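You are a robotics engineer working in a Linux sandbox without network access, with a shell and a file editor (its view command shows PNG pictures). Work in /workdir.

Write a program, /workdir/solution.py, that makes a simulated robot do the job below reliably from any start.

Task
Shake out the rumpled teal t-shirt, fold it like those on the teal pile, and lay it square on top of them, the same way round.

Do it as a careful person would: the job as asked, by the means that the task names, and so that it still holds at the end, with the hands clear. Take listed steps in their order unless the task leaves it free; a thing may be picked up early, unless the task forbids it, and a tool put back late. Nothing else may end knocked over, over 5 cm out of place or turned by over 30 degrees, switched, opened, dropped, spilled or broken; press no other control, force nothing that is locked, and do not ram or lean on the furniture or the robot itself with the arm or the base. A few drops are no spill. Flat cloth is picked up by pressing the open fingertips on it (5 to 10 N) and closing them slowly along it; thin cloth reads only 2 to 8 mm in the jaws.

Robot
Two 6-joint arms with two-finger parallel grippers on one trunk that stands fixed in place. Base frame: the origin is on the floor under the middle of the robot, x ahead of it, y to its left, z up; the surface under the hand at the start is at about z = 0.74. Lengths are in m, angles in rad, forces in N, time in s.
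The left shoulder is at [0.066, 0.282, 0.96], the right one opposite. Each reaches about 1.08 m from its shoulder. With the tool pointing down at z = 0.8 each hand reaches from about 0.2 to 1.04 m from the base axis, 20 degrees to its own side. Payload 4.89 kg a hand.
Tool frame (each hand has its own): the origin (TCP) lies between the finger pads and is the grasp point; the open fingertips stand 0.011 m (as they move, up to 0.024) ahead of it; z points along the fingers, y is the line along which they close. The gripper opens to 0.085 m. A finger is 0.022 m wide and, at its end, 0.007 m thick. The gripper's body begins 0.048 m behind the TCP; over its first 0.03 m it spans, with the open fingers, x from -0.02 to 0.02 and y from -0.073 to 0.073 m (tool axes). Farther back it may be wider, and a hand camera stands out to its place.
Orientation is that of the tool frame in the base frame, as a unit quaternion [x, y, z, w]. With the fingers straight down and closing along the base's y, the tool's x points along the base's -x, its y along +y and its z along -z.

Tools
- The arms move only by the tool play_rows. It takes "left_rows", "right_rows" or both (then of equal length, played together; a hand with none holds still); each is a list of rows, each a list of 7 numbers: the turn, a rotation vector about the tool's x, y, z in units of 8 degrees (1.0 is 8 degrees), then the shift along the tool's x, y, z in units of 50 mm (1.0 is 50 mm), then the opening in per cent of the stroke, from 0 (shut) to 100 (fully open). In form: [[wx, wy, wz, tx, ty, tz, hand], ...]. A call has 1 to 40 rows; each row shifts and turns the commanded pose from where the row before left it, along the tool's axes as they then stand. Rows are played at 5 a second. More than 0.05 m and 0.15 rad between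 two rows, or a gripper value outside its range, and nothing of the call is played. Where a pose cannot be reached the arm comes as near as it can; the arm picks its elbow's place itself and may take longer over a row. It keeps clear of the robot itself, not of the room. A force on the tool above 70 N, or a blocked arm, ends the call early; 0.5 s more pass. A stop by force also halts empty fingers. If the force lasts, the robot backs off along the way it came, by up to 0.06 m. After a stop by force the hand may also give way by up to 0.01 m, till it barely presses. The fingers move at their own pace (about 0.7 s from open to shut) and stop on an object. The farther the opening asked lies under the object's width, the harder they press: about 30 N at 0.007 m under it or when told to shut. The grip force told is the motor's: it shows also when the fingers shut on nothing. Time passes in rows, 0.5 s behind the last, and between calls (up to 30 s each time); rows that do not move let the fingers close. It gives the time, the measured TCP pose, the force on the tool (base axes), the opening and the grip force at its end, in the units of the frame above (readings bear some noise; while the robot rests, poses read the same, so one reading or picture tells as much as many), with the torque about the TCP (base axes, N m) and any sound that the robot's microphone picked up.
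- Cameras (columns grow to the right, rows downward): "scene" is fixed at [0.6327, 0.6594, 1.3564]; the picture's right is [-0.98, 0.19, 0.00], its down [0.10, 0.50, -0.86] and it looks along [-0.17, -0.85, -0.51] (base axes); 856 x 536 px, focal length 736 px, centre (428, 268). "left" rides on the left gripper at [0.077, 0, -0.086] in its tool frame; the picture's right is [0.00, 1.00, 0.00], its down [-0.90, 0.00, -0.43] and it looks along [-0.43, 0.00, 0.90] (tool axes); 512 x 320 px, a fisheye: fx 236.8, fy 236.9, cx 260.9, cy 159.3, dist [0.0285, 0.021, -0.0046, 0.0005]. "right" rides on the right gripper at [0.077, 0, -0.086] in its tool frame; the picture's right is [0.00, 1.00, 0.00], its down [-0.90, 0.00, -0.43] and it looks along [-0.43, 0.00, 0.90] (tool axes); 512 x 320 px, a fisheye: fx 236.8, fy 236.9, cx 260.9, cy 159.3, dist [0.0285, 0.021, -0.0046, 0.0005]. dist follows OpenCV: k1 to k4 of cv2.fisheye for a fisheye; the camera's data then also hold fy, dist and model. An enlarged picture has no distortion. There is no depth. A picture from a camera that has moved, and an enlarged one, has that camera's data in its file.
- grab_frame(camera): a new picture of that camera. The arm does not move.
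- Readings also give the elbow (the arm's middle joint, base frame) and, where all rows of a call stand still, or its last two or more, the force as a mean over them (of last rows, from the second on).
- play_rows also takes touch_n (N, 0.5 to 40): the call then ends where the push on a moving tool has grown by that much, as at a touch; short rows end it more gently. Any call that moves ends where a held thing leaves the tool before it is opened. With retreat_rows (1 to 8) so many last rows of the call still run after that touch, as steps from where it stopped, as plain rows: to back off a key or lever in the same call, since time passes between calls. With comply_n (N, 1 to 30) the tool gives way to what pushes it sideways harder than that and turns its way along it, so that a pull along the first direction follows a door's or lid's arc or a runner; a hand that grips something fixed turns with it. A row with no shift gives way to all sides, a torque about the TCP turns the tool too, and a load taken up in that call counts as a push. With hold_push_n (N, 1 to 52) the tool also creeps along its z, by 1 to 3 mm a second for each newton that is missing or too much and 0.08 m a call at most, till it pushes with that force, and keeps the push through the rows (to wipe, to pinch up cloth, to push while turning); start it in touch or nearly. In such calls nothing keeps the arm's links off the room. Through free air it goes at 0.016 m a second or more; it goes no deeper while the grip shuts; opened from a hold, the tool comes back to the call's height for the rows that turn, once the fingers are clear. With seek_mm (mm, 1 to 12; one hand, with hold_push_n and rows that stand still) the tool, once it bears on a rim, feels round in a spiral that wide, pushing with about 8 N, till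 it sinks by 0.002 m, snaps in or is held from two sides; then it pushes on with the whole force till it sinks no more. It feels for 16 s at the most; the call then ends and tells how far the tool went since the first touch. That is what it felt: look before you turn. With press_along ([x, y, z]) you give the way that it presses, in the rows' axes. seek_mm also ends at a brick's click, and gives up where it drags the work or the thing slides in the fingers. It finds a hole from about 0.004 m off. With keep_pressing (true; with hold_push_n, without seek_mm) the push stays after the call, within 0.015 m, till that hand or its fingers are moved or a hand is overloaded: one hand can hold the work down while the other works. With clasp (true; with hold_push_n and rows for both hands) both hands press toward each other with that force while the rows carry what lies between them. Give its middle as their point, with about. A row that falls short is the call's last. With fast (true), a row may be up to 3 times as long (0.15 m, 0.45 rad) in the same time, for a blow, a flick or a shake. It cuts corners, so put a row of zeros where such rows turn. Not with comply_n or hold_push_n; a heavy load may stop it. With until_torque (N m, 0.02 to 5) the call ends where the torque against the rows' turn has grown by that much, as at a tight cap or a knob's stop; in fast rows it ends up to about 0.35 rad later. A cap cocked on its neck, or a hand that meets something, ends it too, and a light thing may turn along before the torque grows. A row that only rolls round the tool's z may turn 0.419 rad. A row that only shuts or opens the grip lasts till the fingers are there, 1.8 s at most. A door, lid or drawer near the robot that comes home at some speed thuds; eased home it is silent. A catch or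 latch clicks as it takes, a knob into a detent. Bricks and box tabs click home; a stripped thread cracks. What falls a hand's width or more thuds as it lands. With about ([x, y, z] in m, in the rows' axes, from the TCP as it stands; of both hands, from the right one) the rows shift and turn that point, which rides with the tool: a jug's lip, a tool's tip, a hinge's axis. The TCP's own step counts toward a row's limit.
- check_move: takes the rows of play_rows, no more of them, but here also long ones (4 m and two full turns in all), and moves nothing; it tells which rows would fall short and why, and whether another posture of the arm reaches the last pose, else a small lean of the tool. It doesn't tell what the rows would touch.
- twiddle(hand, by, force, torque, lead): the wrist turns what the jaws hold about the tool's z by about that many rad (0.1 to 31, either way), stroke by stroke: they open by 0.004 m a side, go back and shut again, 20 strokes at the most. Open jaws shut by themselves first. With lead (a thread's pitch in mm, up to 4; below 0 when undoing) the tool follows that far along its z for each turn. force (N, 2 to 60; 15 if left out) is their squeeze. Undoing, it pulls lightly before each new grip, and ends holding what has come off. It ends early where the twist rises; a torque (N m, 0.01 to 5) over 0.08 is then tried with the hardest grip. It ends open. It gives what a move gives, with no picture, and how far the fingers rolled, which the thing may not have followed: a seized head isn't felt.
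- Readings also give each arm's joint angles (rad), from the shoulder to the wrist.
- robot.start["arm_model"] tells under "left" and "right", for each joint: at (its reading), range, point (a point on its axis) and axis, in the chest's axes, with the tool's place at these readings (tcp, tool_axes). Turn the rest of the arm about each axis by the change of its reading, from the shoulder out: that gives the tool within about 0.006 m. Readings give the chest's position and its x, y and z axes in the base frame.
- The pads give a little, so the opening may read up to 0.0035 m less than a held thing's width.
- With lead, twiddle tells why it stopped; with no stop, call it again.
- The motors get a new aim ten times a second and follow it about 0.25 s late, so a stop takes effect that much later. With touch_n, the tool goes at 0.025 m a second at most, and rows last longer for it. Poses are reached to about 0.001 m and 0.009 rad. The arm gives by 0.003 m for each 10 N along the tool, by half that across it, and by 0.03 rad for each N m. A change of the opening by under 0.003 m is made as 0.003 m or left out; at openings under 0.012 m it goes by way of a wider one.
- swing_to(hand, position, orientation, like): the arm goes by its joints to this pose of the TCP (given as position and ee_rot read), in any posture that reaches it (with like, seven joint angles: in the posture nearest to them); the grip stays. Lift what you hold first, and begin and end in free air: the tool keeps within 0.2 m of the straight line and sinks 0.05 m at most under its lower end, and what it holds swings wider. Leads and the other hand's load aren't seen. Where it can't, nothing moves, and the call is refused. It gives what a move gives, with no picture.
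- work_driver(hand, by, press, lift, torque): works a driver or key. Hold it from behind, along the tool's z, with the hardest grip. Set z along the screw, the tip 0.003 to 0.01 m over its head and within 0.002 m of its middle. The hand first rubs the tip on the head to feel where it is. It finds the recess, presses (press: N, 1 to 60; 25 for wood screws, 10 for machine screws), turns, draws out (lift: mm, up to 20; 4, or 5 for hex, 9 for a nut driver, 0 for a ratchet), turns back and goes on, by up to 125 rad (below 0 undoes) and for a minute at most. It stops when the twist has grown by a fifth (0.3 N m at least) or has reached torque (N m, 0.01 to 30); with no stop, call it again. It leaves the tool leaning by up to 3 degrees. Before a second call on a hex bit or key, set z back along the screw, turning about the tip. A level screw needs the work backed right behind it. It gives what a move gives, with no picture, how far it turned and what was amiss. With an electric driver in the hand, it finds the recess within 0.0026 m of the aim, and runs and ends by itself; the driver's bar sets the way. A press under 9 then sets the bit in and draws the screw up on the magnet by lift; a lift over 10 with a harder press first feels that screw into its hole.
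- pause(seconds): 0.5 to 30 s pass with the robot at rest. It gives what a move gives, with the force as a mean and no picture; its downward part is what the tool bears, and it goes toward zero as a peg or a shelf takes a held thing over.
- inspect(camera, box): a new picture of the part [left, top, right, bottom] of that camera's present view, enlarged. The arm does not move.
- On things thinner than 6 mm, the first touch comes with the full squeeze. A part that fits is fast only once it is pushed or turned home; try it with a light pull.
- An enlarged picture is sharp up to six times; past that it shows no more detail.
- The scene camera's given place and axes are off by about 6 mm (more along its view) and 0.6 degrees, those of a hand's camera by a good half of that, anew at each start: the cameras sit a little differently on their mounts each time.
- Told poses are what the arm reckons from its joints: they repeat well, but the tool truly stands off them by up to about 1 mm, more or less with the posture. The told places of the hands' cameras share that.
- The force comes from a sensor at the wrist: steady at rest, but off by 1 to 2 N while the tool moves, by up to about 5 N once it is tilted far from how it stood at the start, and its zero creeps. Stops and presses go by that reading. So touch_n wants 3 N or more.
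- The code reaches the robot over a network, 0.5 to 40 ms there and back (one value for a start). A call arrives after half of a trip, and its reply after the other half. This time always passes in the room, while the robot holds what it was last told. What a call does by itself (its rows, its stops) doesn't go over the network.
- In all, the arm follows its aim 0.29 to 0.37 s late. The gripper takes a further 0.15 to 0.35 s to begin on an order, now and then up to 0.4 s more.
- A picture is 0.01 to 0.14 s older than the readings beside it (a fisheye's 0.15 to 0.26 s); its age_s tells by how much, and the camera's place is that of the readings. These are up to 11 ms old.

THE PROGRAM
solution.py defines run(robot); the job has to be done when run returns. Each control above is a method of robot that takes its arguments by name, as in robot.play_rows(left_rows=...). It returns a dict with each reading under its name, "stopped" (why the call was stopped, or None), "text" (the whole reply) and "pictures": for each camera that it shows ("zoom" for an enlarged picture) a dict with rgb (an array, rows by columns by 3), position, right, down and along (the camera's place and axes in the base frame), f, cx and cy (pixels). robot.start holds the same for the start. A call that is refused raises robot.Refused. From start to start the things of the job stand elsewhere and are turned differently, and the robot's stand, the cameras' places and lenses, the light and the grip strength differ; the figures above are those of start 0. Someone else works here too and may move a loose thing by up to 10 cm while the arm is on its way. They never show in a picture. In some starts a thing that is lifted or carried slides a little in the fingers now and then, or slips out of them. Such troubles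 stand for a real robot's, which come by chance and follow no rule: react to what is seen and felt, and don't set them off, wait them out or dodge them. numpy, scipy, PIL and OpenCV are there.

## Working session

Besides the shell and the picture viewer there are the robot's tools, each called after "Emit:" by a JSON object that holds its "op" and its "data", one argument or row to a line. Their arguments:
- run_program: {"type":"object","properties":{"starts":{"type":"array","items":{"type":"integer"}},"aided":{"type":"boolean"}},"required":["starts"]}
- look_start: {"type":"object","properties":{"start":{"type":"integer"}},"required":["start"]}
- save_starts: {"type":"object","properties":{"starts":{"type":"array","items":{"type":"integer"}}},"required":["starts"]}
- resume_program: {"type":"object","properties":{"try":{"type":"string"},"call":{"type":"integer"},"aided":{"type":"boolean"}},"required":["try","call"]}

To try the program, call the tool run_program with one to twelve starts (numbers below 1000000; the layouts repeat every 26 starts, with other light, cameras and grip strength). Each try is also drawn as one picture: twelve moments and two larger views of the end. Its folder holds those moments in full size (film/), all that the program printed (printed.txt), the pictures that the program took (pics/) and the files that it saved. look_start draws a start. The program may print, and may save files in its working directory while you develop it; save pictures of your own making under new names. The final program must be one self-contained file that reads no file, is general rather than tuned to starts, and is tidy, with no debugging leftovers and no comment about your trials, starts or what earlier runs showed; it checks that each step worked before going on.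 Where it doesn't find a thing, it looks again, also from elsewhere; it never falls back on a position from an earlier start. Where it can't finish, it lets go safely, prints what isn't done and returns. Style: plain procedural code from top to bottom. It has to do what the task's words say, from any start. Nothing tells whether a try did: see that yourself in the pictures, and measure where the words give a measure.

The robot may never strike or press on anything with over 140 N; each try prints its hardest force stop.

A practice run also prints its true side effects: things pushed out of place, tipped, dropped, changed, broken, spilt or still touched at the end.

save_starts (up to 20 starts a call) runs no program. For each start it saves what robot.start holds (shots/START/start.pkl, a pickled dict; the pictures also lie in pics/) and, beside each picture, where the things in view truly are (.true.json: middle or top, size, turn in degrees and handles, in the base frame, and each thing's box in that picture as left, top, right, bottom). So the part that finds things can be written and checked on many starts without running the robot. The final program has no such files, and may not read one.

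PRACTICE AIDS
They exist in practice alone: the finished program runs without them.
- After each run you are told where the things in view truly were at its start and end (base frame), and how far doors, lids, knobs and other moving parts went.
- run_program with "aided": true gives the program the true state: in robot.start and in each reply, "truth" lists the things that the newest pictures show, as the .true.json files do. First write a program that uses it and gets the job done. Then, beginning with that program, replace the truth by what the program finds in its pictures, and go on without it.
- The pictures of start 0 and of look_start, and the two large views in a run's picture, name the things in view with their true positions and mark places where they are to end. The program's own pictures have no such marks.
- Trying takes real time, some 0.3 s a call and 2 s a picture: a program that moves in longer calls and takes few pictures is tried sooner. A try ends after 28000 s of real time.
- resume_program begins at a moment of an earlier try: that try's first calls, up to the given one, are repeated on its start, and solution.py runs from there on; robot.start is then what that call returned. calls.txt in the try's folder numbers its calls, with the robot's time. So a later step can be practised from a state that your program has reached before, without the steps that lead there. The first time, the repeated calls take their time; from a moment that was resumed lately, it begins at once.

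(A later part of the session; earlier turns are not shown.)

```bash
cd /workdir; ls runs/021_start35 runs/021_start35/pics | head -120; sed -n '/fold_near_side/,$p' runs/021_start35/log.txt | cut -c1-260 | grep -v '^      T' | head -150
```

```text
runs/021_start35:
003_look.pkl
005_look.pkl
008_look.pkl
015_look.pkl
027_look.pkl
035_look.pkl
047_look.pkl
059_look.pkl
071_look.pkl
080_look.pkl
086_look.pkl
092_look.pkl
095_look.pkl
097_look.pkl
105_look.pkl
121_look.pkl
137_look.pkl
140_look.pkl
148_look.pkl
150_look.pkl
152_look.pkl
155_look.pkl
178_look.pkl
180_look.pkl
182_look.pkl
187_look.pkl
189_look.pkl
191_look.pkl
196_look.pkl
198_look.pkl
200_look.pkl
205_look.pkl
207_look.pkl
209_look.pkl
214_look.pkl
216_look.pkl
218_look.pkl
223_look.pkl
225_look.pkl
227_look.pkl
calls.txt
film
film.png
log.txt
pics
printed.txt
solution.py

runs/021_start35/pics:
000_left.json
000_left.png
000_right.json
000_right.png
000_scene.json
000_scene.png
002_left.json
002_left.png
003_right.json
003_right.png
005_right.json
005_right.png
008_left.json
008_left.png
009_right.json
009_right.png
010_scene.json
010_scene.png
018_right.json
018_right.png
026_scene.json
026_scene.png
028_scene.json
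028_scene.png
032_left.json
032_left.png
033_right.json
033_right.png
034_scene.json
034_scene.png
044_left.json
044_left.png
052_scene.json
052_scene.png
054_scene.json
054_scene.png
057_left.json
057_left.png
058_right.json
058_right.png
059_scene.json
059_scene.png
065_scene.json
065_scene.png
067_scene.json
067_scene.png
070_left.json
070_left.png
071_right.json
071_right.png
072_scene.json
072_scene.png
078_scene.json
078_scene.png
080_scene.json
080_scene.png
083_left.json
083_left.png
084_right.json
084_right.png
085_scene.json
085_scene.png
090_scene.json
090_scene.png
093_left.json
093_left.png
094_right.json
094_right.png
095_scene.json
095_scene.png
== fold_near_side 72 []
   pinch {'right': ([0.287, -0.01], 2), 'left': ([0.395, 0.47], 2)}
 73 pinch<fold_near_side[4] t=127.0 R1019 | l [0.398, 0.474, 0.834] F[0.8, 0.3, 0.6] w0.0389 | r [0.293, -0.01, 0.832] F[0.2, 0.5, 0.2] w0.0392
 74 pinch<fold_near_side[10] t=130.5 R1046 | l [0.415, 0.475, 0.767] F[-1.1, -0.2, 6.5] w0.0029 | r [0.307, -0.009, 0.766] F[-1.8, 0.5, 7.3] w0.0043
   yaws [92, 92]
 75 fold_near_side<next_step[17] t=134.7 R1088 | l [0.542, 0.47, 0.775] F[1.6, 0.7, 1.1] w0.0025 | r [0.624, -0.014, 0.78] F[-1.4, 1.3, 1.0] w0.0047
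 77 release<fold_near_side[7] t=137.3 R1110 | l [0.583, 0.471, 0.856] F[1.9, 0.2, 0.1] w0.0256 | r [0.663, -0.011, 0.859] F[-0.4, 1.1, 0.7] w0.0256
-> both sides in
 78 look<next_step[4] t=139.3 R1112 | l [0.397, 0.401, 1.32] F[1.0, 0.1, 0.2] w0.0853 | r [0.397, -0.04, 1.32] F[-0.2, 0.9, 0.1] w0.0853
   fit folded [ 0.44  -0.383  1.578] 0.9
   print_area 0.0
   fit 10 [ 0.57  -0.174  0.021] all 0.81 neck 0.91 | sh 0.82 sl 0.50 seam 0.50 hem 0.86 | sh 0.90 sl 0.50 seam 0.50 hem 0.96
   centred (array([ 0.56809138, -0.17377356,  0.02138242]), array([0.269  , 0.26025, 0.2565 , 0.254  , 0.259  , 0.259  , 0.2665 ]))
   verdict strip_frame False
   fit 10 [ 0.57  -0.174  0.021] all 0.81 neck 0.91 | sh 0.82 sl 0.50 seam 0.50 hem 0.86 | sh 0.90 sl 0.50 seam 0.50 hem 0.96
   centred (array([ 0.56809138, -0.17377356,  0.02138242]), array([0.269  , 0.26025, 0.2565 , 0.254  , 0.259  , 0.259  , 0.2665 ]))
   overhang 0.0013477591596499638
== fold_collar_over 81 []
   pinch {'left': ([0.458, -0.154], 91), 'right': ([0.683, -0.148], 91)}
 82 pinch<fold_collar_over[6] t=142.3 R1119 | l [0.458, -0.147, 0.836] F[0.9, 0.1, -0.5] w0.0472 | r [0.685, -0.136, 0.832] F[-0.2, 0.9, 0.1] w0.0472
 83 pinch<fold_collar_over[10] t=146.0 R1154 | l [0.458, -0.128, 0.768] F[0.8, -1.1, 8.5] w0.004 | r [0.687, -0.12, 0.769] F[-0.8, -1.2, 7.1] w0.0061
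   yaws [1, 1]
 84 fold_collar_over<next_step[17] t=151.0 R1246 | l [0.448, 0.227, 0.842] F[0.6, 0.0, 0.1] w0.0036 | r [0.678, 0.23, 0.84] F[-1.0, 0.9, 0.7] w0.004
   end_of 0.5597515999190497
 87 fold_collar_over<next_step[9] t=154.6 R1364 | l [0.444, 0.417, 0.782] F[0.7, -0.9, 1.4] w0.0036 | r [0.669, 0.387, 0.785] F[1.2, 0.5, 2.9] w0.004
 89 release<fold_collar_over[7] t=157.0 R1442 | l [0.443, 0.456, 0.862] F[0.5, 0.0, 1.0] w0.0256 | r [0.668, 0.427, 0.864] F[2.0, 1.0, 1.7] w0.0259
-> folded
 90 look<next_step[5] t=158.9 R1462 | l [0.398, 0.405, 1.32] F[0.8, 0.8, -0.7] w0.0853 | r [0.398, -0.039, 1.319] F[-0.4, 1.1, 0.6] w0.0853
   fit folded [ 0.435 -0.403  1.596] 0.85
   print_area 0.010100000000000001
   centred (array([0.55501875, 0.2714503 , 3.24159265]), array([0.269, 0.279, 0.279, 0.279, 0.274]))
   centred (array([0.55529551, 0.27147807, 3.24330969]), array([0.27025, 0.27525, 0.28025, 0.27775, 0.27525, 0.264  ]))
   end_of -0.1612499999999999
   end_of 0.15999999999999992
   folded_frame (array([0.55523205, 0.27209984, 3.24330969]), np.float64(0.2737916666666666), np.float64(0.3212499999999998))
   verdict is_neat False
   centred (array([0.55501875, 0.2714503 , 3.24159265]), array([0.269, 0.279, 0.279, 0.279, 0.274]))
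   centred (array([0.55529551, 0.27147807, 3.24330969]), array([0.27025, 0.27525, 0.28025, 0.27775, 0.27525, 0.264  ]))
   end_of -0.1612499999999999
   end_of 0.15999999999999992
   folded_frame (array([0.55523205, 0.27209984, 3.24330969]), np.float64(0.2737916666666666), np.float64(0.3212499999999998))
   overhang 0.00848868970018124
-> checked
   centred (array([0.56275302, 0.2789122 , 3.23742599]), array([0.274 , 0.279 , 0.284 , 0.284 , 0.2765]))
   centred (array([0.56154294, 0.27879588, 3.20445895]), array([0.27525, 0.27775, 0.28275, 0.28025, 0.28025, 0.24525]))
   end_of -0.1618749999999999
   end_of 0.1612499999999999
   folded_frame (array([0.56152331, 0.27910776, 3.20445895]), np.float64(0.27358333333333323), np.float64(0.3231249999999998))
 96 look_at_pile<move_pile[3] t=160.7 R1472 | l [0.396, 0.095, 1.321] F[0.8, -0.4, 0.1] w0.0853 | r [0.398, -0.404, 1.325] F[0.1, 0.4, -0.1] w0.0853
   fit folded [ 0.439 -0.392  1.592] 0.91
   pile [ 0.4385813  -0.39171889  1.59202257]
== push_pile 98 [np.float64(-0.1666911114448374)]
 99 come_down_beside<push_pile[4] t=162.3 R1478 | l [0.395, 0.097, 1.322] F[0.2, 0.6, 0.0] w0.0853 | r [0.443, -0.579, 0.843] F[0.3, 1.0, 1.1] w0.0853
100 come_down_beside<push_pile[1] t=163.1 R1479 | l [0.396, 0.097, 1.321] F[0.1, 0.3, 0.4] w0.0853 | r [0.444, -0.578, 0.804] F[0.5, 1.1, 1.2] w0.0853
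101 come_down_beside<push_pile[10] t=165.7 R1482 | l [0.396, 0.096, 1.321] F[0.1, 0.4, -0.2] w0.0853 | r [0.442, -0.577, 0.754] F[0.5, 0.6, 1.1] w0.0853
102 push_pile<move_pile[15] t=169.3 R1489 | l [0.396, 0.096, 1.321] F[0.4, 0.2, 0.1] w0.0853 | r [0.442, -0.322, 0.756] F[0.5, -0.6, 0.8] w0.0853
103 push_pile<move_pile[4] t=170.7 R1492 | l [0.396, 0.096, 1.321] F[0.5, 0.3, -0.4] w0.0853 | r [0.443, -0.353, 0.839] F[0.7, 0.6, 0.3] w0.0853
104 look_at_pile<move_pile[4] t=172.3 R1494 | l [0.397, 0.335, 1.32] F[0.9, 0.7, 0.3] w0.0853 | r [0.398, -0.167, 1.321] F[-0.8, 1.3, 0.3] w0.0853
   fit folded [ 0.423 -0.164  1.64 ] 0.92
   pile [ 0.42302983 -0.16376717  1.63978982]
== turn_pile 106 []
107 come_down_beside<turn_pile[4] t=174.8 R1500 | l [0.456, 0.026, 0.838] F[0.3, 0.0, 0.4] w0.0853 | r [0.389, -0.351, 0.839] F[0.6, 0.9, 0.4] w0.0853
108 come_down_beside<turn_pile[1] t=175.7 R1502 | l [0.455, 0.024, 0.805] F[0.5, 0.0, -0.2] w0.0853 | r [0.391, -0.352, 0.804] F[0.2, 1.1, 0.0] w0.0853
109 come_down_beside<turn_pile[10] t=178.4 R1505 | l [0.455, 0.024, 0.755] F[0.3, 0.4, 0.1] w0.0853 | r [0.39, -0.352, 0.755] F[0.3, 0.9, 1.2] w0.0853
110 turn_pile<move_pile[4] t=180.6 R1508 | l [0.458, -0.001, 0.754] F[0.6, 0.1, 0.4] w0.0853 | r [0.39, -0.326, 0.755] F[0.1, 0.7, 0.7] w0.0853
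111 turn_pile<move_pile[1] t=181.4 R1509 | l [0.456, -0.006, 0.755] F[0.0, 0.1, 0.1] w0.0853 | r [0.388, -0.322, 0.755] F[-0.1, -0.5, 1.1] w0.0853
112 turn_pile<move_pile[1] t=182.3 R1511 | l [0.457, -0.006, 0.755] F[0.2, 0.2, 0.2] w0.0853 | r [0.39, -0.321, 0.754] F[0.0, -0.1, 1.2] w0.0853
113 turn_pile<move_pile[1] t=183.1 R1514 | l [0.458, -0.008, 0.754] F[0.1, 0.4, 0.3] w0.0853 | r [0.388, -0.32, 0.754] F[0.3, 0.4, 0.0] w0.0853
114 turn_pile<move_pile[1] t=183.9 R1515 | l [0.457, -0.008, 0.754] F[0.5, 4.3, -1.3] w0.0853 | r [0.389, -0.319, 0.755] F[0.2, -3.9, 1.3] w0.0853
115 turn_pile<move_pile[1] t=184.7 R1517 | l [0.457, -0.008, 0.754] F[-0.5, 13.0, -0.7] w0.0853 | r [0.389, -0.318, 0.755] F[1.2, -12.2, -0.6] w0.0853
116 turn_pile<move_pile[6] t=186.5 R1522 | l [0.428, 0.004, 0.755] F[-7.2, 12.3, -1.9] w0.0853 | r [0.525, -0.293, 0.756] F[7.3, -12.3, 0.2] w0.0853
117 turn_pile<move_pile[6] t=188.6 R1526 | l [0.418, -0.023, 0.755] F[-3.8, 1.9, -0.4] w0.0853 | r [0.643, -0.226, 0.755] F[2.5, -1.3, 0.2] w0.0853
118 turn_pile<move_pile[6] t=190.4 R1530 | l [0.434, -0.071, 0.755] F[-2.1, -0.3, -0.7] w0.0853 | r [0.737, -0.141, 0.755] F[1.2, -0.6, 0.7] w0.0853
119 turn_pile<move_pile[4] t=191.8 R1533 | l [0.404, -0.073, 0.84] F[0.1, -0.4, -0.5] w0.0853 | r [0.768, -0.14, 0.84] F[-0.2, 0.8, -0.5] w0.0853
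120 look_at_pile<move_pile[5] t=194.3 R1536 | l [0.399, 0.392, 1.322] F[0.4, -0.1, -0.3] w0.0853 | r [0.397, -0.11, 1.319] F[-0.5, 0.7, -0.1] w0.0853
   fit folded [ 0.585 -0.107  3.085] 0.9
   pile [ 0.58510497 -0.10706452  3.08525426]
== turn_pile 122 []
123 come_down_beside<turn_pile[5] t=197.0 R1543 | l [0.405, -0.052, 0.84] F[0.1, 0.0, -0.6] w0.0853 | r [0.766, -0.164, 0.839] F[0.2, 0.4, 0.2] w0.0853
124 come_down_beside<turn_pile[1] t=198.1 R1546 | l [0.403, -0.052, 0.805] F[0.1, -0.2, -0.1] w0.0853 | r [0.767, -0.162, 0.805] F[0.1, 0.9, 0.0] w0.0853
125 come_down_beside<turn_pile[11] t=200.9 R1550 | l [0.402, -0.052, 0.754] F[0.1, -0.1, 0.1] w0.0853 | r [0.768, -0.162, 0.755] F[0.2, 0.9, 0.9] w0.0853
126 turn_pile<move_pile[4] t=202.3 R1552 | l [0.429, -0.053, 0.756] F[-0.2, -0.3, 0.2] w0.0853 | r [0.742, -0.161, 0.756] F[0.1, 0.8, 0.0] w0.0853
127 turn_pile<move_pile[1] t=203.3 R1554 | l [0.432, -0.054, 0.754] F[-0.4, 0.3, 0.5] w0.0853 | r [0.739, -0.161, 0.754] F[0.5, 0.6, -0.1] w0.0853
128 turn_pile<move_pile[1] t=204.9 R1557 | l [0.433, -0.053, 0.755] F[-0.6, 0.2, -0.2] w0.0853 | r [0.736, -0.16, 0.754] F[0.4, 1.0, 0.1] w0.0853
129 turn_pile<move_pile[1] t=205.7 R1560 | l [0.435, -0.053, 0.755] F[-1.3, 0.5, -0.9] w0.0853 | r [0.736, -0.16, 0.754] F[0.6, 1.0, 0.3] w0.0853
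130 turn_pile<move_pile[1] t=206.6 R1562 | l [0.434, -0.054, 0.755] F[-4.3, 0.2, 0.0] w0.0853 | r [0.735, -0.161, 0.755] F[5.0, 0.2, -0.8] w0.0853
131 turn_pile<move_pile[1] t=207.4 R1564 | l [0.435, -0.054, 0.755] F[-11.9, 0.8, 2.6] w0.0853 | r [0.735, -0.161, 0.756] F[11.1, -0.6, -1.2] w0.0853
132 turn_pile<move_pile[6] t=209.2 R1568 | l [0.434, -0.06, 0.754] F[-18.8, 1.9, 1.3] w0.086 | r [0.737, -0.155, 0.756] F[18.5, 0.0, -0.7] w0.0853
133 turn_pile<move_pile[6] t=211.0 R1572 | l [0.438, -0.065, 0.754] F[-8.3, 0.3, -0.2] w0.0853 | r [0.732, -0.148, 0.753] F[6.9, 0.4, 0.0] w0.0853
134 turn_pile<move_pile[6] t=212.9 R1575 | l [0.435, -0.072, 0.756] F[-3.3, 0.8, -0.7] w0.0853 | r [0.737, -0.143, 0.754] F[3.0, -0.6, 0.4] w0.0853
135 turn_pile<move_pile[4] t=214.3 R1577 | l [0.404, -0.073, 0.84] F[0.3, -0.6, -0.2] w0.0853 | r [0.768, -0.139, 0.839] F[-0.2, 0.3, -0.4] w0.0853
136 look_at_pile<move_pile[5] t=216.8 R1579 | l [0.399, 0.393, 1.32] F[0.4, 0.3, -0.4] w0.0853 | r [0.4, -0.104, 1.322] F[-0.5, 0.3, 0.3] w0.0853
   fit folded [ 0.586 -0.107 -3.101] 0.92
   pile [ 0.58554315 -0.10737225  3.18176654]
== draw_onto_pile 138 [np.float64(0.27358333333333323), np.float64(0.3231249999999998)]
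139 look_at_pile<draw_onto_pile[3] t=219.0 R1584 | l [0.398, 0.095, 1.32] F[1.0, 0.2, -0.1] w0.0853 | r [0.397, -0.406, 1.32] F[0.3, 0.4, 0.3] w0.0853
   fit folded [ 0.584 -0.109 -3.107] 0.76
   pile [ 0.58416322 -0.10948215  3.17657162]
   centred (array([0.55987838, 0.27602984, 3.28325932]), array([0.239 , 0.279 , 0.2815, 0.284 , 0.269 ]))
   centred (array([0.55717678, 0.27564453, 3.31553954]), array([0.23775, 0.23775, 0.2815 , 0.2815 , 0.279  , 0.2615 ]))
   end_of -0.1674999999999999
   end_of 0.15624999999999986
   folded_frame (array([0.55620326, 0.28118465, 3.31553954]), np.float64(0.2631666666666665), np.float64(0.32374999999999976))
   pinch {'left': ([0.489, 0.105], 100), 'right': ([0.679, 0.138], 100)}
142 pinch<draw_onto_pile[6] t=222.1 R1589 | l [0.482, 0.11, 0.834] F[0.3, 0.0, -0.4] w0.0504 | r [0.683, 0.146, 0.835] F[-0.5, 1.1, 0.2] w0.0504
143 pinch<draw_onto_pile[10] t=226.3 R1648 | l [0.479, 0.13, 0.773] F[0.0, -3.6, 13.5] w0.0076 | r [0.681, 0.167, 0.773] F[-1.4, -1.3, 9.6] w0.0076
   yaws [10, 10]
144 draw_onto_pile<repeat[22] t=231.5 R1727 | l [0.486, -0.252, 0.811] F[0.3, 2.3, 13.0] w0.0068 | r [0.69, -0.247, 0.811] F[0.0, 2.7, 3.8] w0.0061
146 release<draw_onto_pile[7] t=236.2 R1769 | l [0.487, -0.285, 0.883] F[-0.3, -0.2, -0.1] w0.0256 | r [0.692, -0.282, 0.888] F[0.3, 1.1, 0.5] w0.0252
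== draw_onto_pile 146 [np.float64(0.27358333333333323), np.float64(0.3231249999999998)]
147 look_at_pile<draw_onto_pile[5] t=238.4 R1771 | l [0.395, 0.092, 1.319] F[0.3, 0.7, -0.2] w0.0853 | r [0.398, -0.41, 1.32] F[0.1, 0.8, 0.1] w0.0853
   fit folded [ 0.592 -0.257  0.059] 0.52
149 look_at_pile<draw_onto_pile[1] t=239.5 R1774 | l [0.397, 0.212, 1.32] F[0.4, 1.2, 0.0] w0.0853 | r [0.398, -0.288, 1.321] F[-0.3, 1.1, 0.3] w0.0853
   fit folded [ 0.592 -0.256  0.06 ] 0.55
151 look_at_pile<draw_onto_pile[2] t=241.5 R1777 | l [0.398, 0.011, 1.321] F[0.3, 0.8, -0.1] w0.0853 | r [0.398, -0.49, 1.319] F[0.1, 0.6, 0.4] w0.0853
   fit folded [ 0.585 -0.105 -3.101] 0.6
   pile [ 0.58536582 -0.10475429  3.18208283]
154 look_at_pile<move_pile[3] t=243.8 R1781 | l [0.397, 0.392, 1.32] F[0.4, 0.4, -0.1] w0.0853 | r [0.398, -0.105, 1.32] F[-0.1, 0.9, 0.1] w0.0853
   fit folded [ 0.589 -0.109 -3.094] 0.62
   pile [ 0.58917124 -0.1088048   3.1889058 ]
== turn_pile 156 []
157 come_down_beside<turn_pile[5] t=246.4 R1786 | l [0.402, -0.07, 0.839] F[0.3, -0.2, 0.0] w0.0853 | r [0.775, -0.143, 0.84] F[0.4, 0.6, 0.2] w0.0853
158 come_down_beside<turn_pile[1] t=248.1 R1788 | l [0.402, -0.073, 0.804] F[0.1, 0.2, -0.1] w0.085 | r [0.776, -0.147, 0.802] F[-0.2, 1.1, 0.7] w0.0853
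159 come_down_beside<turn_pile[10] t=250.7 R1790 | l [0.402, -0.072, 0.755] F[0.2, 0.2, 0.0] w0.085 | r [0.776, -0.144, 0.755] F[0.0, 0.8, 0.9] w0.0853
160 turn_pile<move_pile[4] t=252.1 R1794 | l [0.428, -0.072, 0.755] F[-0.5, -0.4, 0.1] w0.0853 | r [0.751, -0.146, 0.756] F[0.3, 0.4, 0.2] w0.0853
161 turn_pile<move_pile[1] t=252.9 R1798 | l [0.432, -0.071, 0.755] F[-0.1, -0.3, -0.2] w0.085 | r [0.748, -0.146, 0.754] F[0.3, 0.7, 0.1] w0.0853
162 turn_pile<move_pile[1] t=253.8 R1806 | l [0.433, -0.071, 0.755] F[0.0, 0.3, 0.2] w0.0853 | r [0.746, -0.147, 0.754] F[0.3, 0.9, 0.1] w0.0853
163 turn_pile<move_pile[1] t=254.6 R1814 | l [0.434, -0.071, 0.755] F[0.1, 0.2, 0.1] w0.085 | r [0.743, -0.147, 0.754] F[0.3, 1.0, 0.5] w0.0853
164 turn_pile<move_pile[1] t=255.4 R1822 | l [0.436, -0.071, 0.755] F[-0.5, 0.1, -0.5] w0.0853 | r [0.743, -0.146, 0.754] F[0.3, 0.6, 0.4] w0.0853
165 turn_pile<move_pile[1] t=256.2 R1831 | l [0.438, -0.071, 0.755] F[-0.1, -0.2, -0.2] w0.0853 | r [0.742, -0.146, 0.756] F[0.7, 0.8, -0.5] w0.0853
166 turn_pile<move_pile[1] t=257.0 R1840 | l [0.438, -0.071, 0.755] F[-0.1, -0.2, 0.0] w0.085 | r [0.74, -0.147, 0.754] F[1.7, 2.0, 0.4] w0.0853
167 turn_pile<move_pile[1] t=257.9 R1852 | l [0.44, -0.071, 0.754] F[-0.3, -0.2, 0.2] w0.085 | r [0.738, -0.147, 0.754] F[1.5, 0.7, -0.6] w0.0853
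168 turn_pile<move_pile[1] t=258.7 R1862 | l [0.441, -0.071, 0.755] F[-0.5, 0.4, -0.3] w0.085 | r [0.737, -0.147, 0.755] F[1.7, 1.0, -0.7] w0.0853
169 turn_pile<move_pile[1] t=259.5 R1874 | l [0.444, -0.071, 0.755] F[-0.6, 0.0, -0.4] w0.0853 | r [0.735, -0.147, 0.755] F[2.2, 1.5, 0.0] w0.0853
170 turn_pile<move_pile[1] t=260.3 R1885 | l [0.444, -0.07, 0.755] F[0.1, -0.6, 0.1] w0.085 | r [0.733, -0.146, 0.755] F[2.2, 0.6, -0.7] w0.0853
171 turn_pile<move_pile[6] t=262.3 R1921 | l [0.432, -0.022, 0.754] F[0.0, -0.1, -0.2] w0.0853 | r [0.643, -0.234, 0.755] F[0.9, 1.2, 0.6] w0.0853
172 turn_pile<move_pile[6] t=264.1 R1953 | l [0.45, -0.003, 0.755] F[-0.4, 0.4, -0.3] w0.0853 | r [0.526, -0.292, 0.757] F[10.0, 2.2, 3.1] w0.0839
173 turn_pile<move_pile[6] t=265.8 R1981 | l [0.468, -0.013, 0.754] F[0.8, 0.9, -0.4] w0.0853 | r [0.446, -0.307, 0.775] F[-4.0, 5.8, 22.4] w0.0821
      STOP stopped in row 6 (right hand): the force on the tool passed its limit at 77 N (the readings are from after the
!! move_pile stopped in row 6 (right hand): the force on the tool passed its limit at 77 N (the readings are from after the stop); the commanded pose is now the measured one [('move_pile', 1014), ('turn_pile', 996), ('move', 242)]
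174 let_go<repeat[2] t=268.8 R2016 | l [0.468, -0.013, 0.755] F[0.3, 0.6, -0.1] w0.0853 | r [0.446, -0.307, 0.78] F[4.6, 1.4, 7.6] w0.0832
175 let_go<repeat[4] t=270.2 R2031 | l [0.468, -0.013, 0.755] F[0.2, 0.5, -0.1] w0.0853 | r [0.446, -0.307, 0.78] F[4.6, 1.2, 7.7] w0.0832
176 let_go<repeat[3] t=272.3 R2049 | l [0.469, -0.013, 0.824] F[-0.1, -0.2, -0.4] w0.0853 | r [0.446, -0.308, 0.837] F[0.8, 1.2, 0.1] w0.0853
177 look_at_pile<move_pile[5] t=274.1 R2051 | l [0.398, 0.353, 1.32] F[0.6, 0.1, -0.2] w0.085 | r [0.396, -0.148, 1.319] F[-0.2, 0.6, 0.2] w0.0853
   fit folded [ 0.47  -0.12   2.077] 0.4
179 look_at_pile<move_pile[1] t=275.0 R2054 | l [0.395, 0.471, 1.324] F[-0.2, 0.0, 0.7] w0.0853 | r [0.396, -0.03, 1.321] F[-1.3, -0.6, 0.6] w0.0853
   fit folded [ 0.476 -0.109  2.068] 0.41
181 look_at_pile<move_pile[2] t=277.2 R2057 | l [0.4, 0.274, 1.316] F[0.7, 1.0, 0.2] w0.0853 | r [0.399, -0.226, 1.318] F[-0.1, 1.1, 0.0] w0.0853
   fit folded [ 0.476 -0.122  2.074] 0.41
!! move_pile the pile is not where it should be [('move_pile', 1004), ('look_at_pile', 973)]
```

```bash
cd /workdir; cat tmp/sh.py tmp/snap.py tmp/off.py tmp/lg.sh; nproc; free -g
```

```text
"""sh.py SCALE COLS run:start:n:n...  (n omitted: all two-camera looks after the survey, without repeats)"""
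exec(open('/workdir/tmp/off.py').read())
scale=float(sys.argv[1]); c=int(sys.argv[2]); ts=[]; FIT=os.environ.get('FIT','')
for a in sys.argv[3:]:
    run,st,*ns=a.split(':'); fs=sorted(glob.glob(f'runs/{run}_start{st}/*_look.pkl'))
    if ns and ns[0]!='all': fs=[f for f in fs if int(f[-12:-9]) in map(int,ns)]
    else: fs=fs[2:]
    last=None
    for fn in fs:
        d=pickle.load(open(fn,'rb'))
        if not ns and len(d['pics'])<2: continue
        k=np.array(d['T']['own_corners']) if d['T'] else None
        if not ns and last is not None and k is not None and np.abs(k-last).max()<0.005: continue
        last=k
        d,vs=load(fn); im=tile(d,vs)
        if FIT:
            m=find_shirt(vs)
            if m is not None:
                dots(im,outline(m)[::2],(0,0,255),0)
                if FIT!='m':
                    P={'o':pattern(OPEN_SIDE,OPEN_SIDE),'h':pattern(OPEN_SIDE,FOLDED_SIDE),'s':pattern(FOLDED_SIDE,FOLDED_SIDE),'f':folded_pattern()}[FIT]
                    f,q,hit=fit(m,P)
                    for w,g in zip(place(f,q),np.nan_to_num(hit)): dots(im,[w],(255,int(255*g),0))
        ts.append(crop(im,scale,f'{st}:{fn[-12:-9]}',float(os.environ.get('DY',0))))
sheet(ts,c)
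"""snap.py SCALE COLS run:start:lo-hi[:cam]  -> tmp/m2.png ; picture numbers as in pics/"""
import sys,cv2,numpy as np,glob,os
sc=float(sys.argv[1]); c=int(sys.argv[2]); ts=[]
for a in sys.argv[3:]:
    run,st,rng,*cam=a.split(':'); cam=cam[0] if cam else 'scene'
    want=set()
    for r in rng.split(','):
        lo,hi=(r.split('-')*2)[:2] if '-' not in r else r.split('-'); want|=set(range(int(lo),int(hi)+1))
    for f in sorted(glob.glob(f'runs/{run}_start{st}/pics/*_{cam}.png')):
        n=int(os.path.basename(f).split('_')[0])
        if n in want:
            im=cv2.imread(f); im=cv2.resize(im,(int(856*sc),int(536*sc)),interpolation=cv2.INTER_AREA); cv2.putText(im,f'{st}:{n}',(3,16),0,0.6,(0,0,255),2); ts.append(im)
ts+=[ts[0]*0]*(-len(ts)%c)
cv2.imwrite('tmp/m2.png',np.vstack([np.hstack(ts[i:i+c]) for i in range(0,len(ts),c)]))
"""offline helpers: load a look pickle (old or new format) into core's state"""
import pickle,sys,glob,os,time
exec(open('/workdir/core.py').read())
def load(fn,tab=None):
    d=pickle.load(open(fn,'rb')); now['reading']=d.get('reading') or d['r']; now.setdefault('opening',{h:100 for h in HANDS}); now.setdefault('misses',0)
    if tab is None: tab=d['table']
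    table.clear(); table.update(tab)
    return d,[plane_view(p,h) for h,p in d['pics'].items()]
def old_survey(rundir):
    fn=sorted(glob.glob(rundir+'/*_look.pkl'))[0]
    d=pickle.load(open(fn,'rb')); now['reading']=d.get('reading') or d['r']
    class R:
        def grab_frame(s,camera): return {'pictures':d['pics']}
    now['robot']=R(); g=globals(); mv=g['move']; g['move']=lambda *a,**k:None
    try: survey()
    finally: g['move']=mv
    return dict(table),d
def tile(d,views,scale=0.8,name='',dy=0.0,marks=True):
    acc=0;n=0
    for v in views:
        c=np.exp(-((MAP_Y-v['picture']['position'][1])/0.2)**2*0.5)+1e-6; wt=v['seen']*c**3; acc=acc+v['rgb']*wt[...,None]; n=n+wt
    im=np.uint8(np.clip(255*(0.85*acc/(n[...,None]+1e-30))**0.75,0,255)).copy()
    if d.get('T') and marks:
        for k,q in enumerate(d['T']['own_corners']+[d['T']['neck']]):
            cv2.circle(im,tuple(int(a) for a in cell(q)[::-1]),4,[(255,0,0),(255,120,0),(0,0,255),(0,160,255),(255,0,255)][k],-1 if q[2]<0.78 else 1)
    return im
def crop(im,scale,name='',dy=0.0,w=440):
    i0,j0=cell((table['near']-0.1,table['mid']-0.55+dy)); im=im[max(i0,0):i0+320,max(j0,0):j0+w][::-1,::-1]
    o=np.zeros((320,w,3),np.uint8); o[-im.shape[0]:,-im.shape[1]:]=im
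    o=cv2.resize(o,None,fx=scale,fy=scale,interpolation=cv2.INTER_AREA); cv2.putText(o,name,(2,14),0,0.5,(255,0,0),1)
    return o
def dots(im,pts,col,r=1):
    for p in pts: cv2.circle(im,tuple(int(a) for a in cell(p)[::-1]),r,col,-1)
def sheet(ts,c,out='/workdir/tmp/m1.png'):
    ts=ts+[ts[0]*0]*(-len(ts)%c)
    cv2.imwrite(out,np.vstack([np.hstack(ts[i:i+c]) for i in range(0,len(ts),c)])[:,:,::-1])
for d in runs/$1_start*; do echo "##### $d"; grep -E "^(==|!!|   print|   over|   tigh|   trail|   folded|   verd|   pile|      >|      STOP)" $d/log.txt | grep -v "force on the tool changed by as much" | sed 's/np.float64//g; s/array//g; s/print_area/P/; s/spread_by_//; s/ \[\]//' | sed -E 's/([0-9]\.[0-9]{3})[0-9]+/\1/g; s/trail \(.*\(([0-9.]+)\)\)/trail \1/' | cut -c1-190 | awk '/^(==|!!|      )/{printf "\n%s",$0; next}{printf " %s",$0}END{print ""}' | tr -s ' '; done
2
               total        used        free      shared  buff/cache   available
Mem:               3           0           3           0           0           3
Swap:              0           0           0
```

```bash
cd /workdir; ls runs/021_start35/pics | grep scene.png | tr '\n' ' '; python3 tmp/snap.py 0.75 2 021:35:95-175
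```

```text
000_scene.png 010_scene.png 026_scene.png 028_scene.png 034_scene.png 052_scene.png 054_scene.png 059_scene.png 065_scene.png 067_scene.png 072_scene.png 078_scene.png 080_scene.png 085_scene.png 090_scene.png 095_scene.png 103_scene.png 108_scene.png 113_scene.png 122_scene.png 140_scene.png 158_scene.png 161_scene.png 166_scene.png 174_scene.png 177_scene.png 
```

View /workdir/tmp/m2.png

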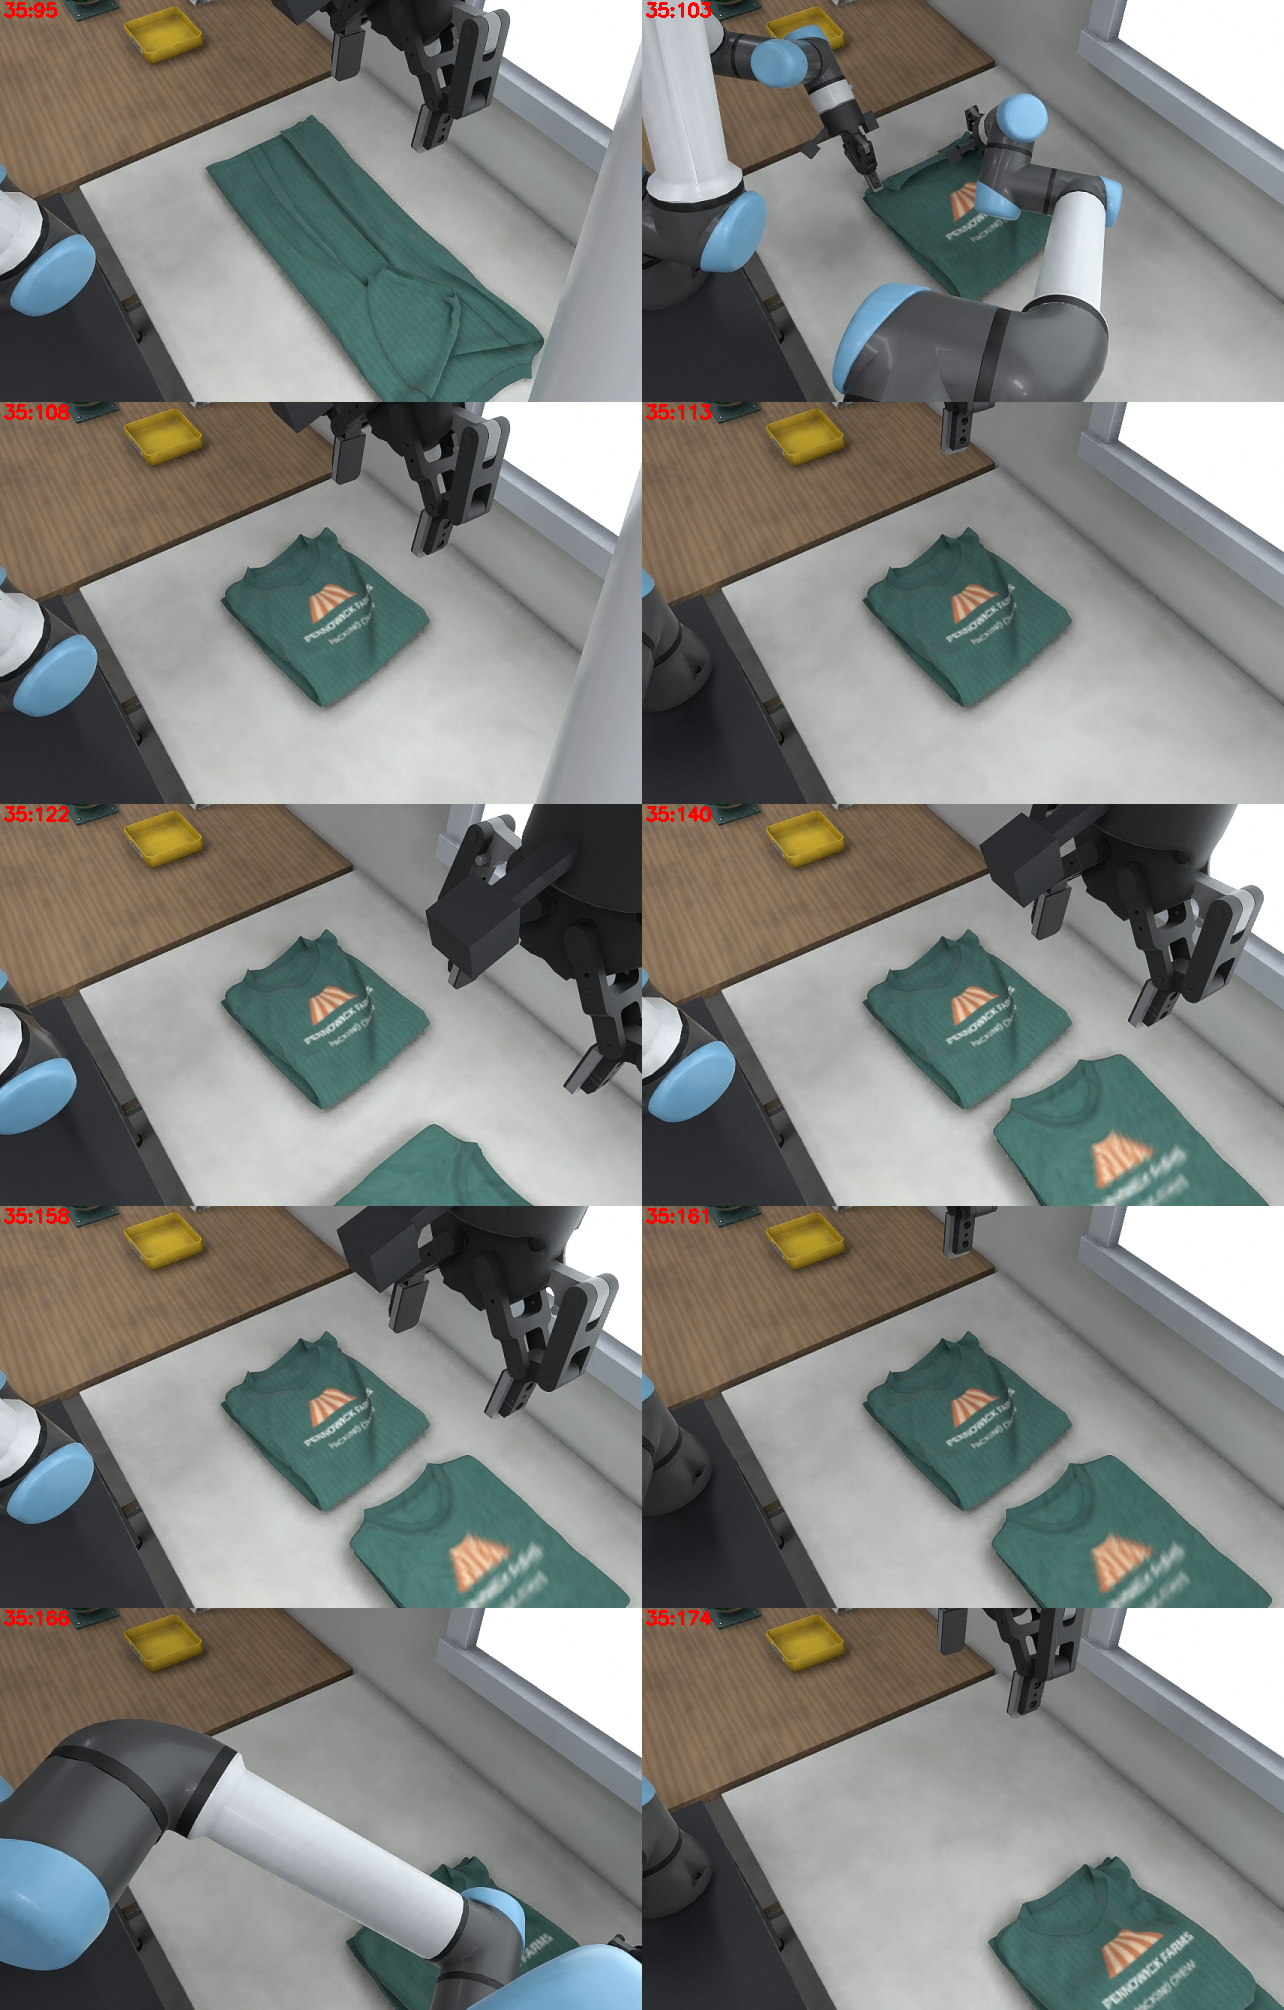

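```bash
cd /workdir; DY=-0.25 python3 tmp/sh.py 1.3 3 021:35:80:86:92:137:148:152:155:178:227; cat runs/021_start35/printed.txt | tail -20
```

```text
Not done: the pile is not back in its place: the pile is not where it should be
```

View /workdir/tmp/m1.png

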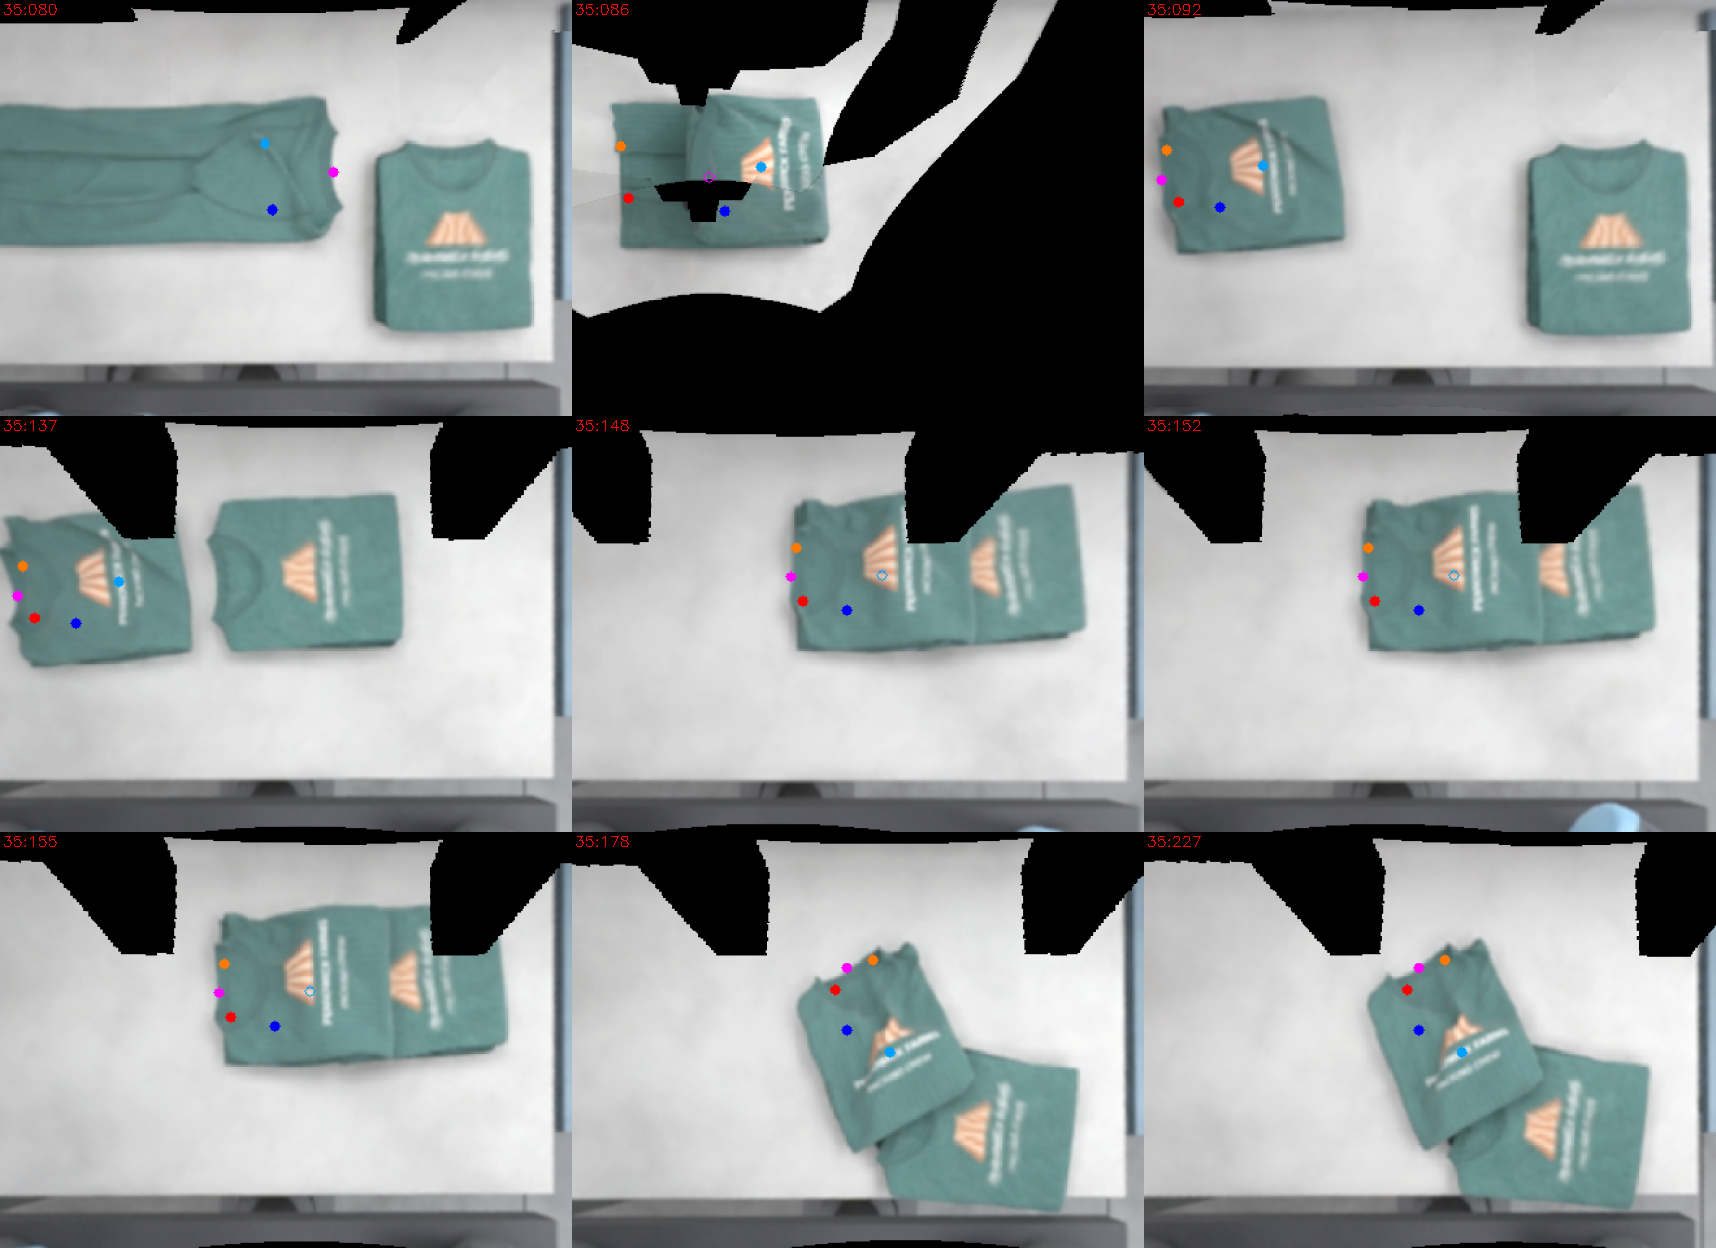

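```bash
cd /workdir; ls runs | tr '\n' ' '; for d in runs/016*; do echo $d; grep -n "draw_onto\|onto" $d/log.txt | cut -c1-220 | head -12; done; f=$(ls -d runs/016* | head -1); sed -n '/^def draw_onto_pile/,/^def [a-z_]*(/p' $f/solution.py | head -60
```

```text
003_start6 004_start6 005_start10 005_start12 005_start14 005_start6 006_start1 006_start10 006_start13 006_start14 006_start17 006_start19 006_start20 006_start22 006_start25 006_start3 006_start6 006_start9 007_start13 007_start17 007_start22 007_start3 007_start6 007_start9 008_start0 008_start13 008_start17 008_start22 008_start3 008_start6 009_start0 009_start13 009_start17 009_start22 009_start3 009_start6 010_start13 011_start13 012_start13 013_start6 014_start13 015_start13 016_start6 017_start13 018_start13 019_start0 019_start13 019_start17 019_start22 019_start3 019_start9 020_start0 020_start13 020_start17 020_start22 020_start3 020_start9 021_start26 021_start29 021_start35 021_start39 021_start43 021_start48 runs/016_start6
```

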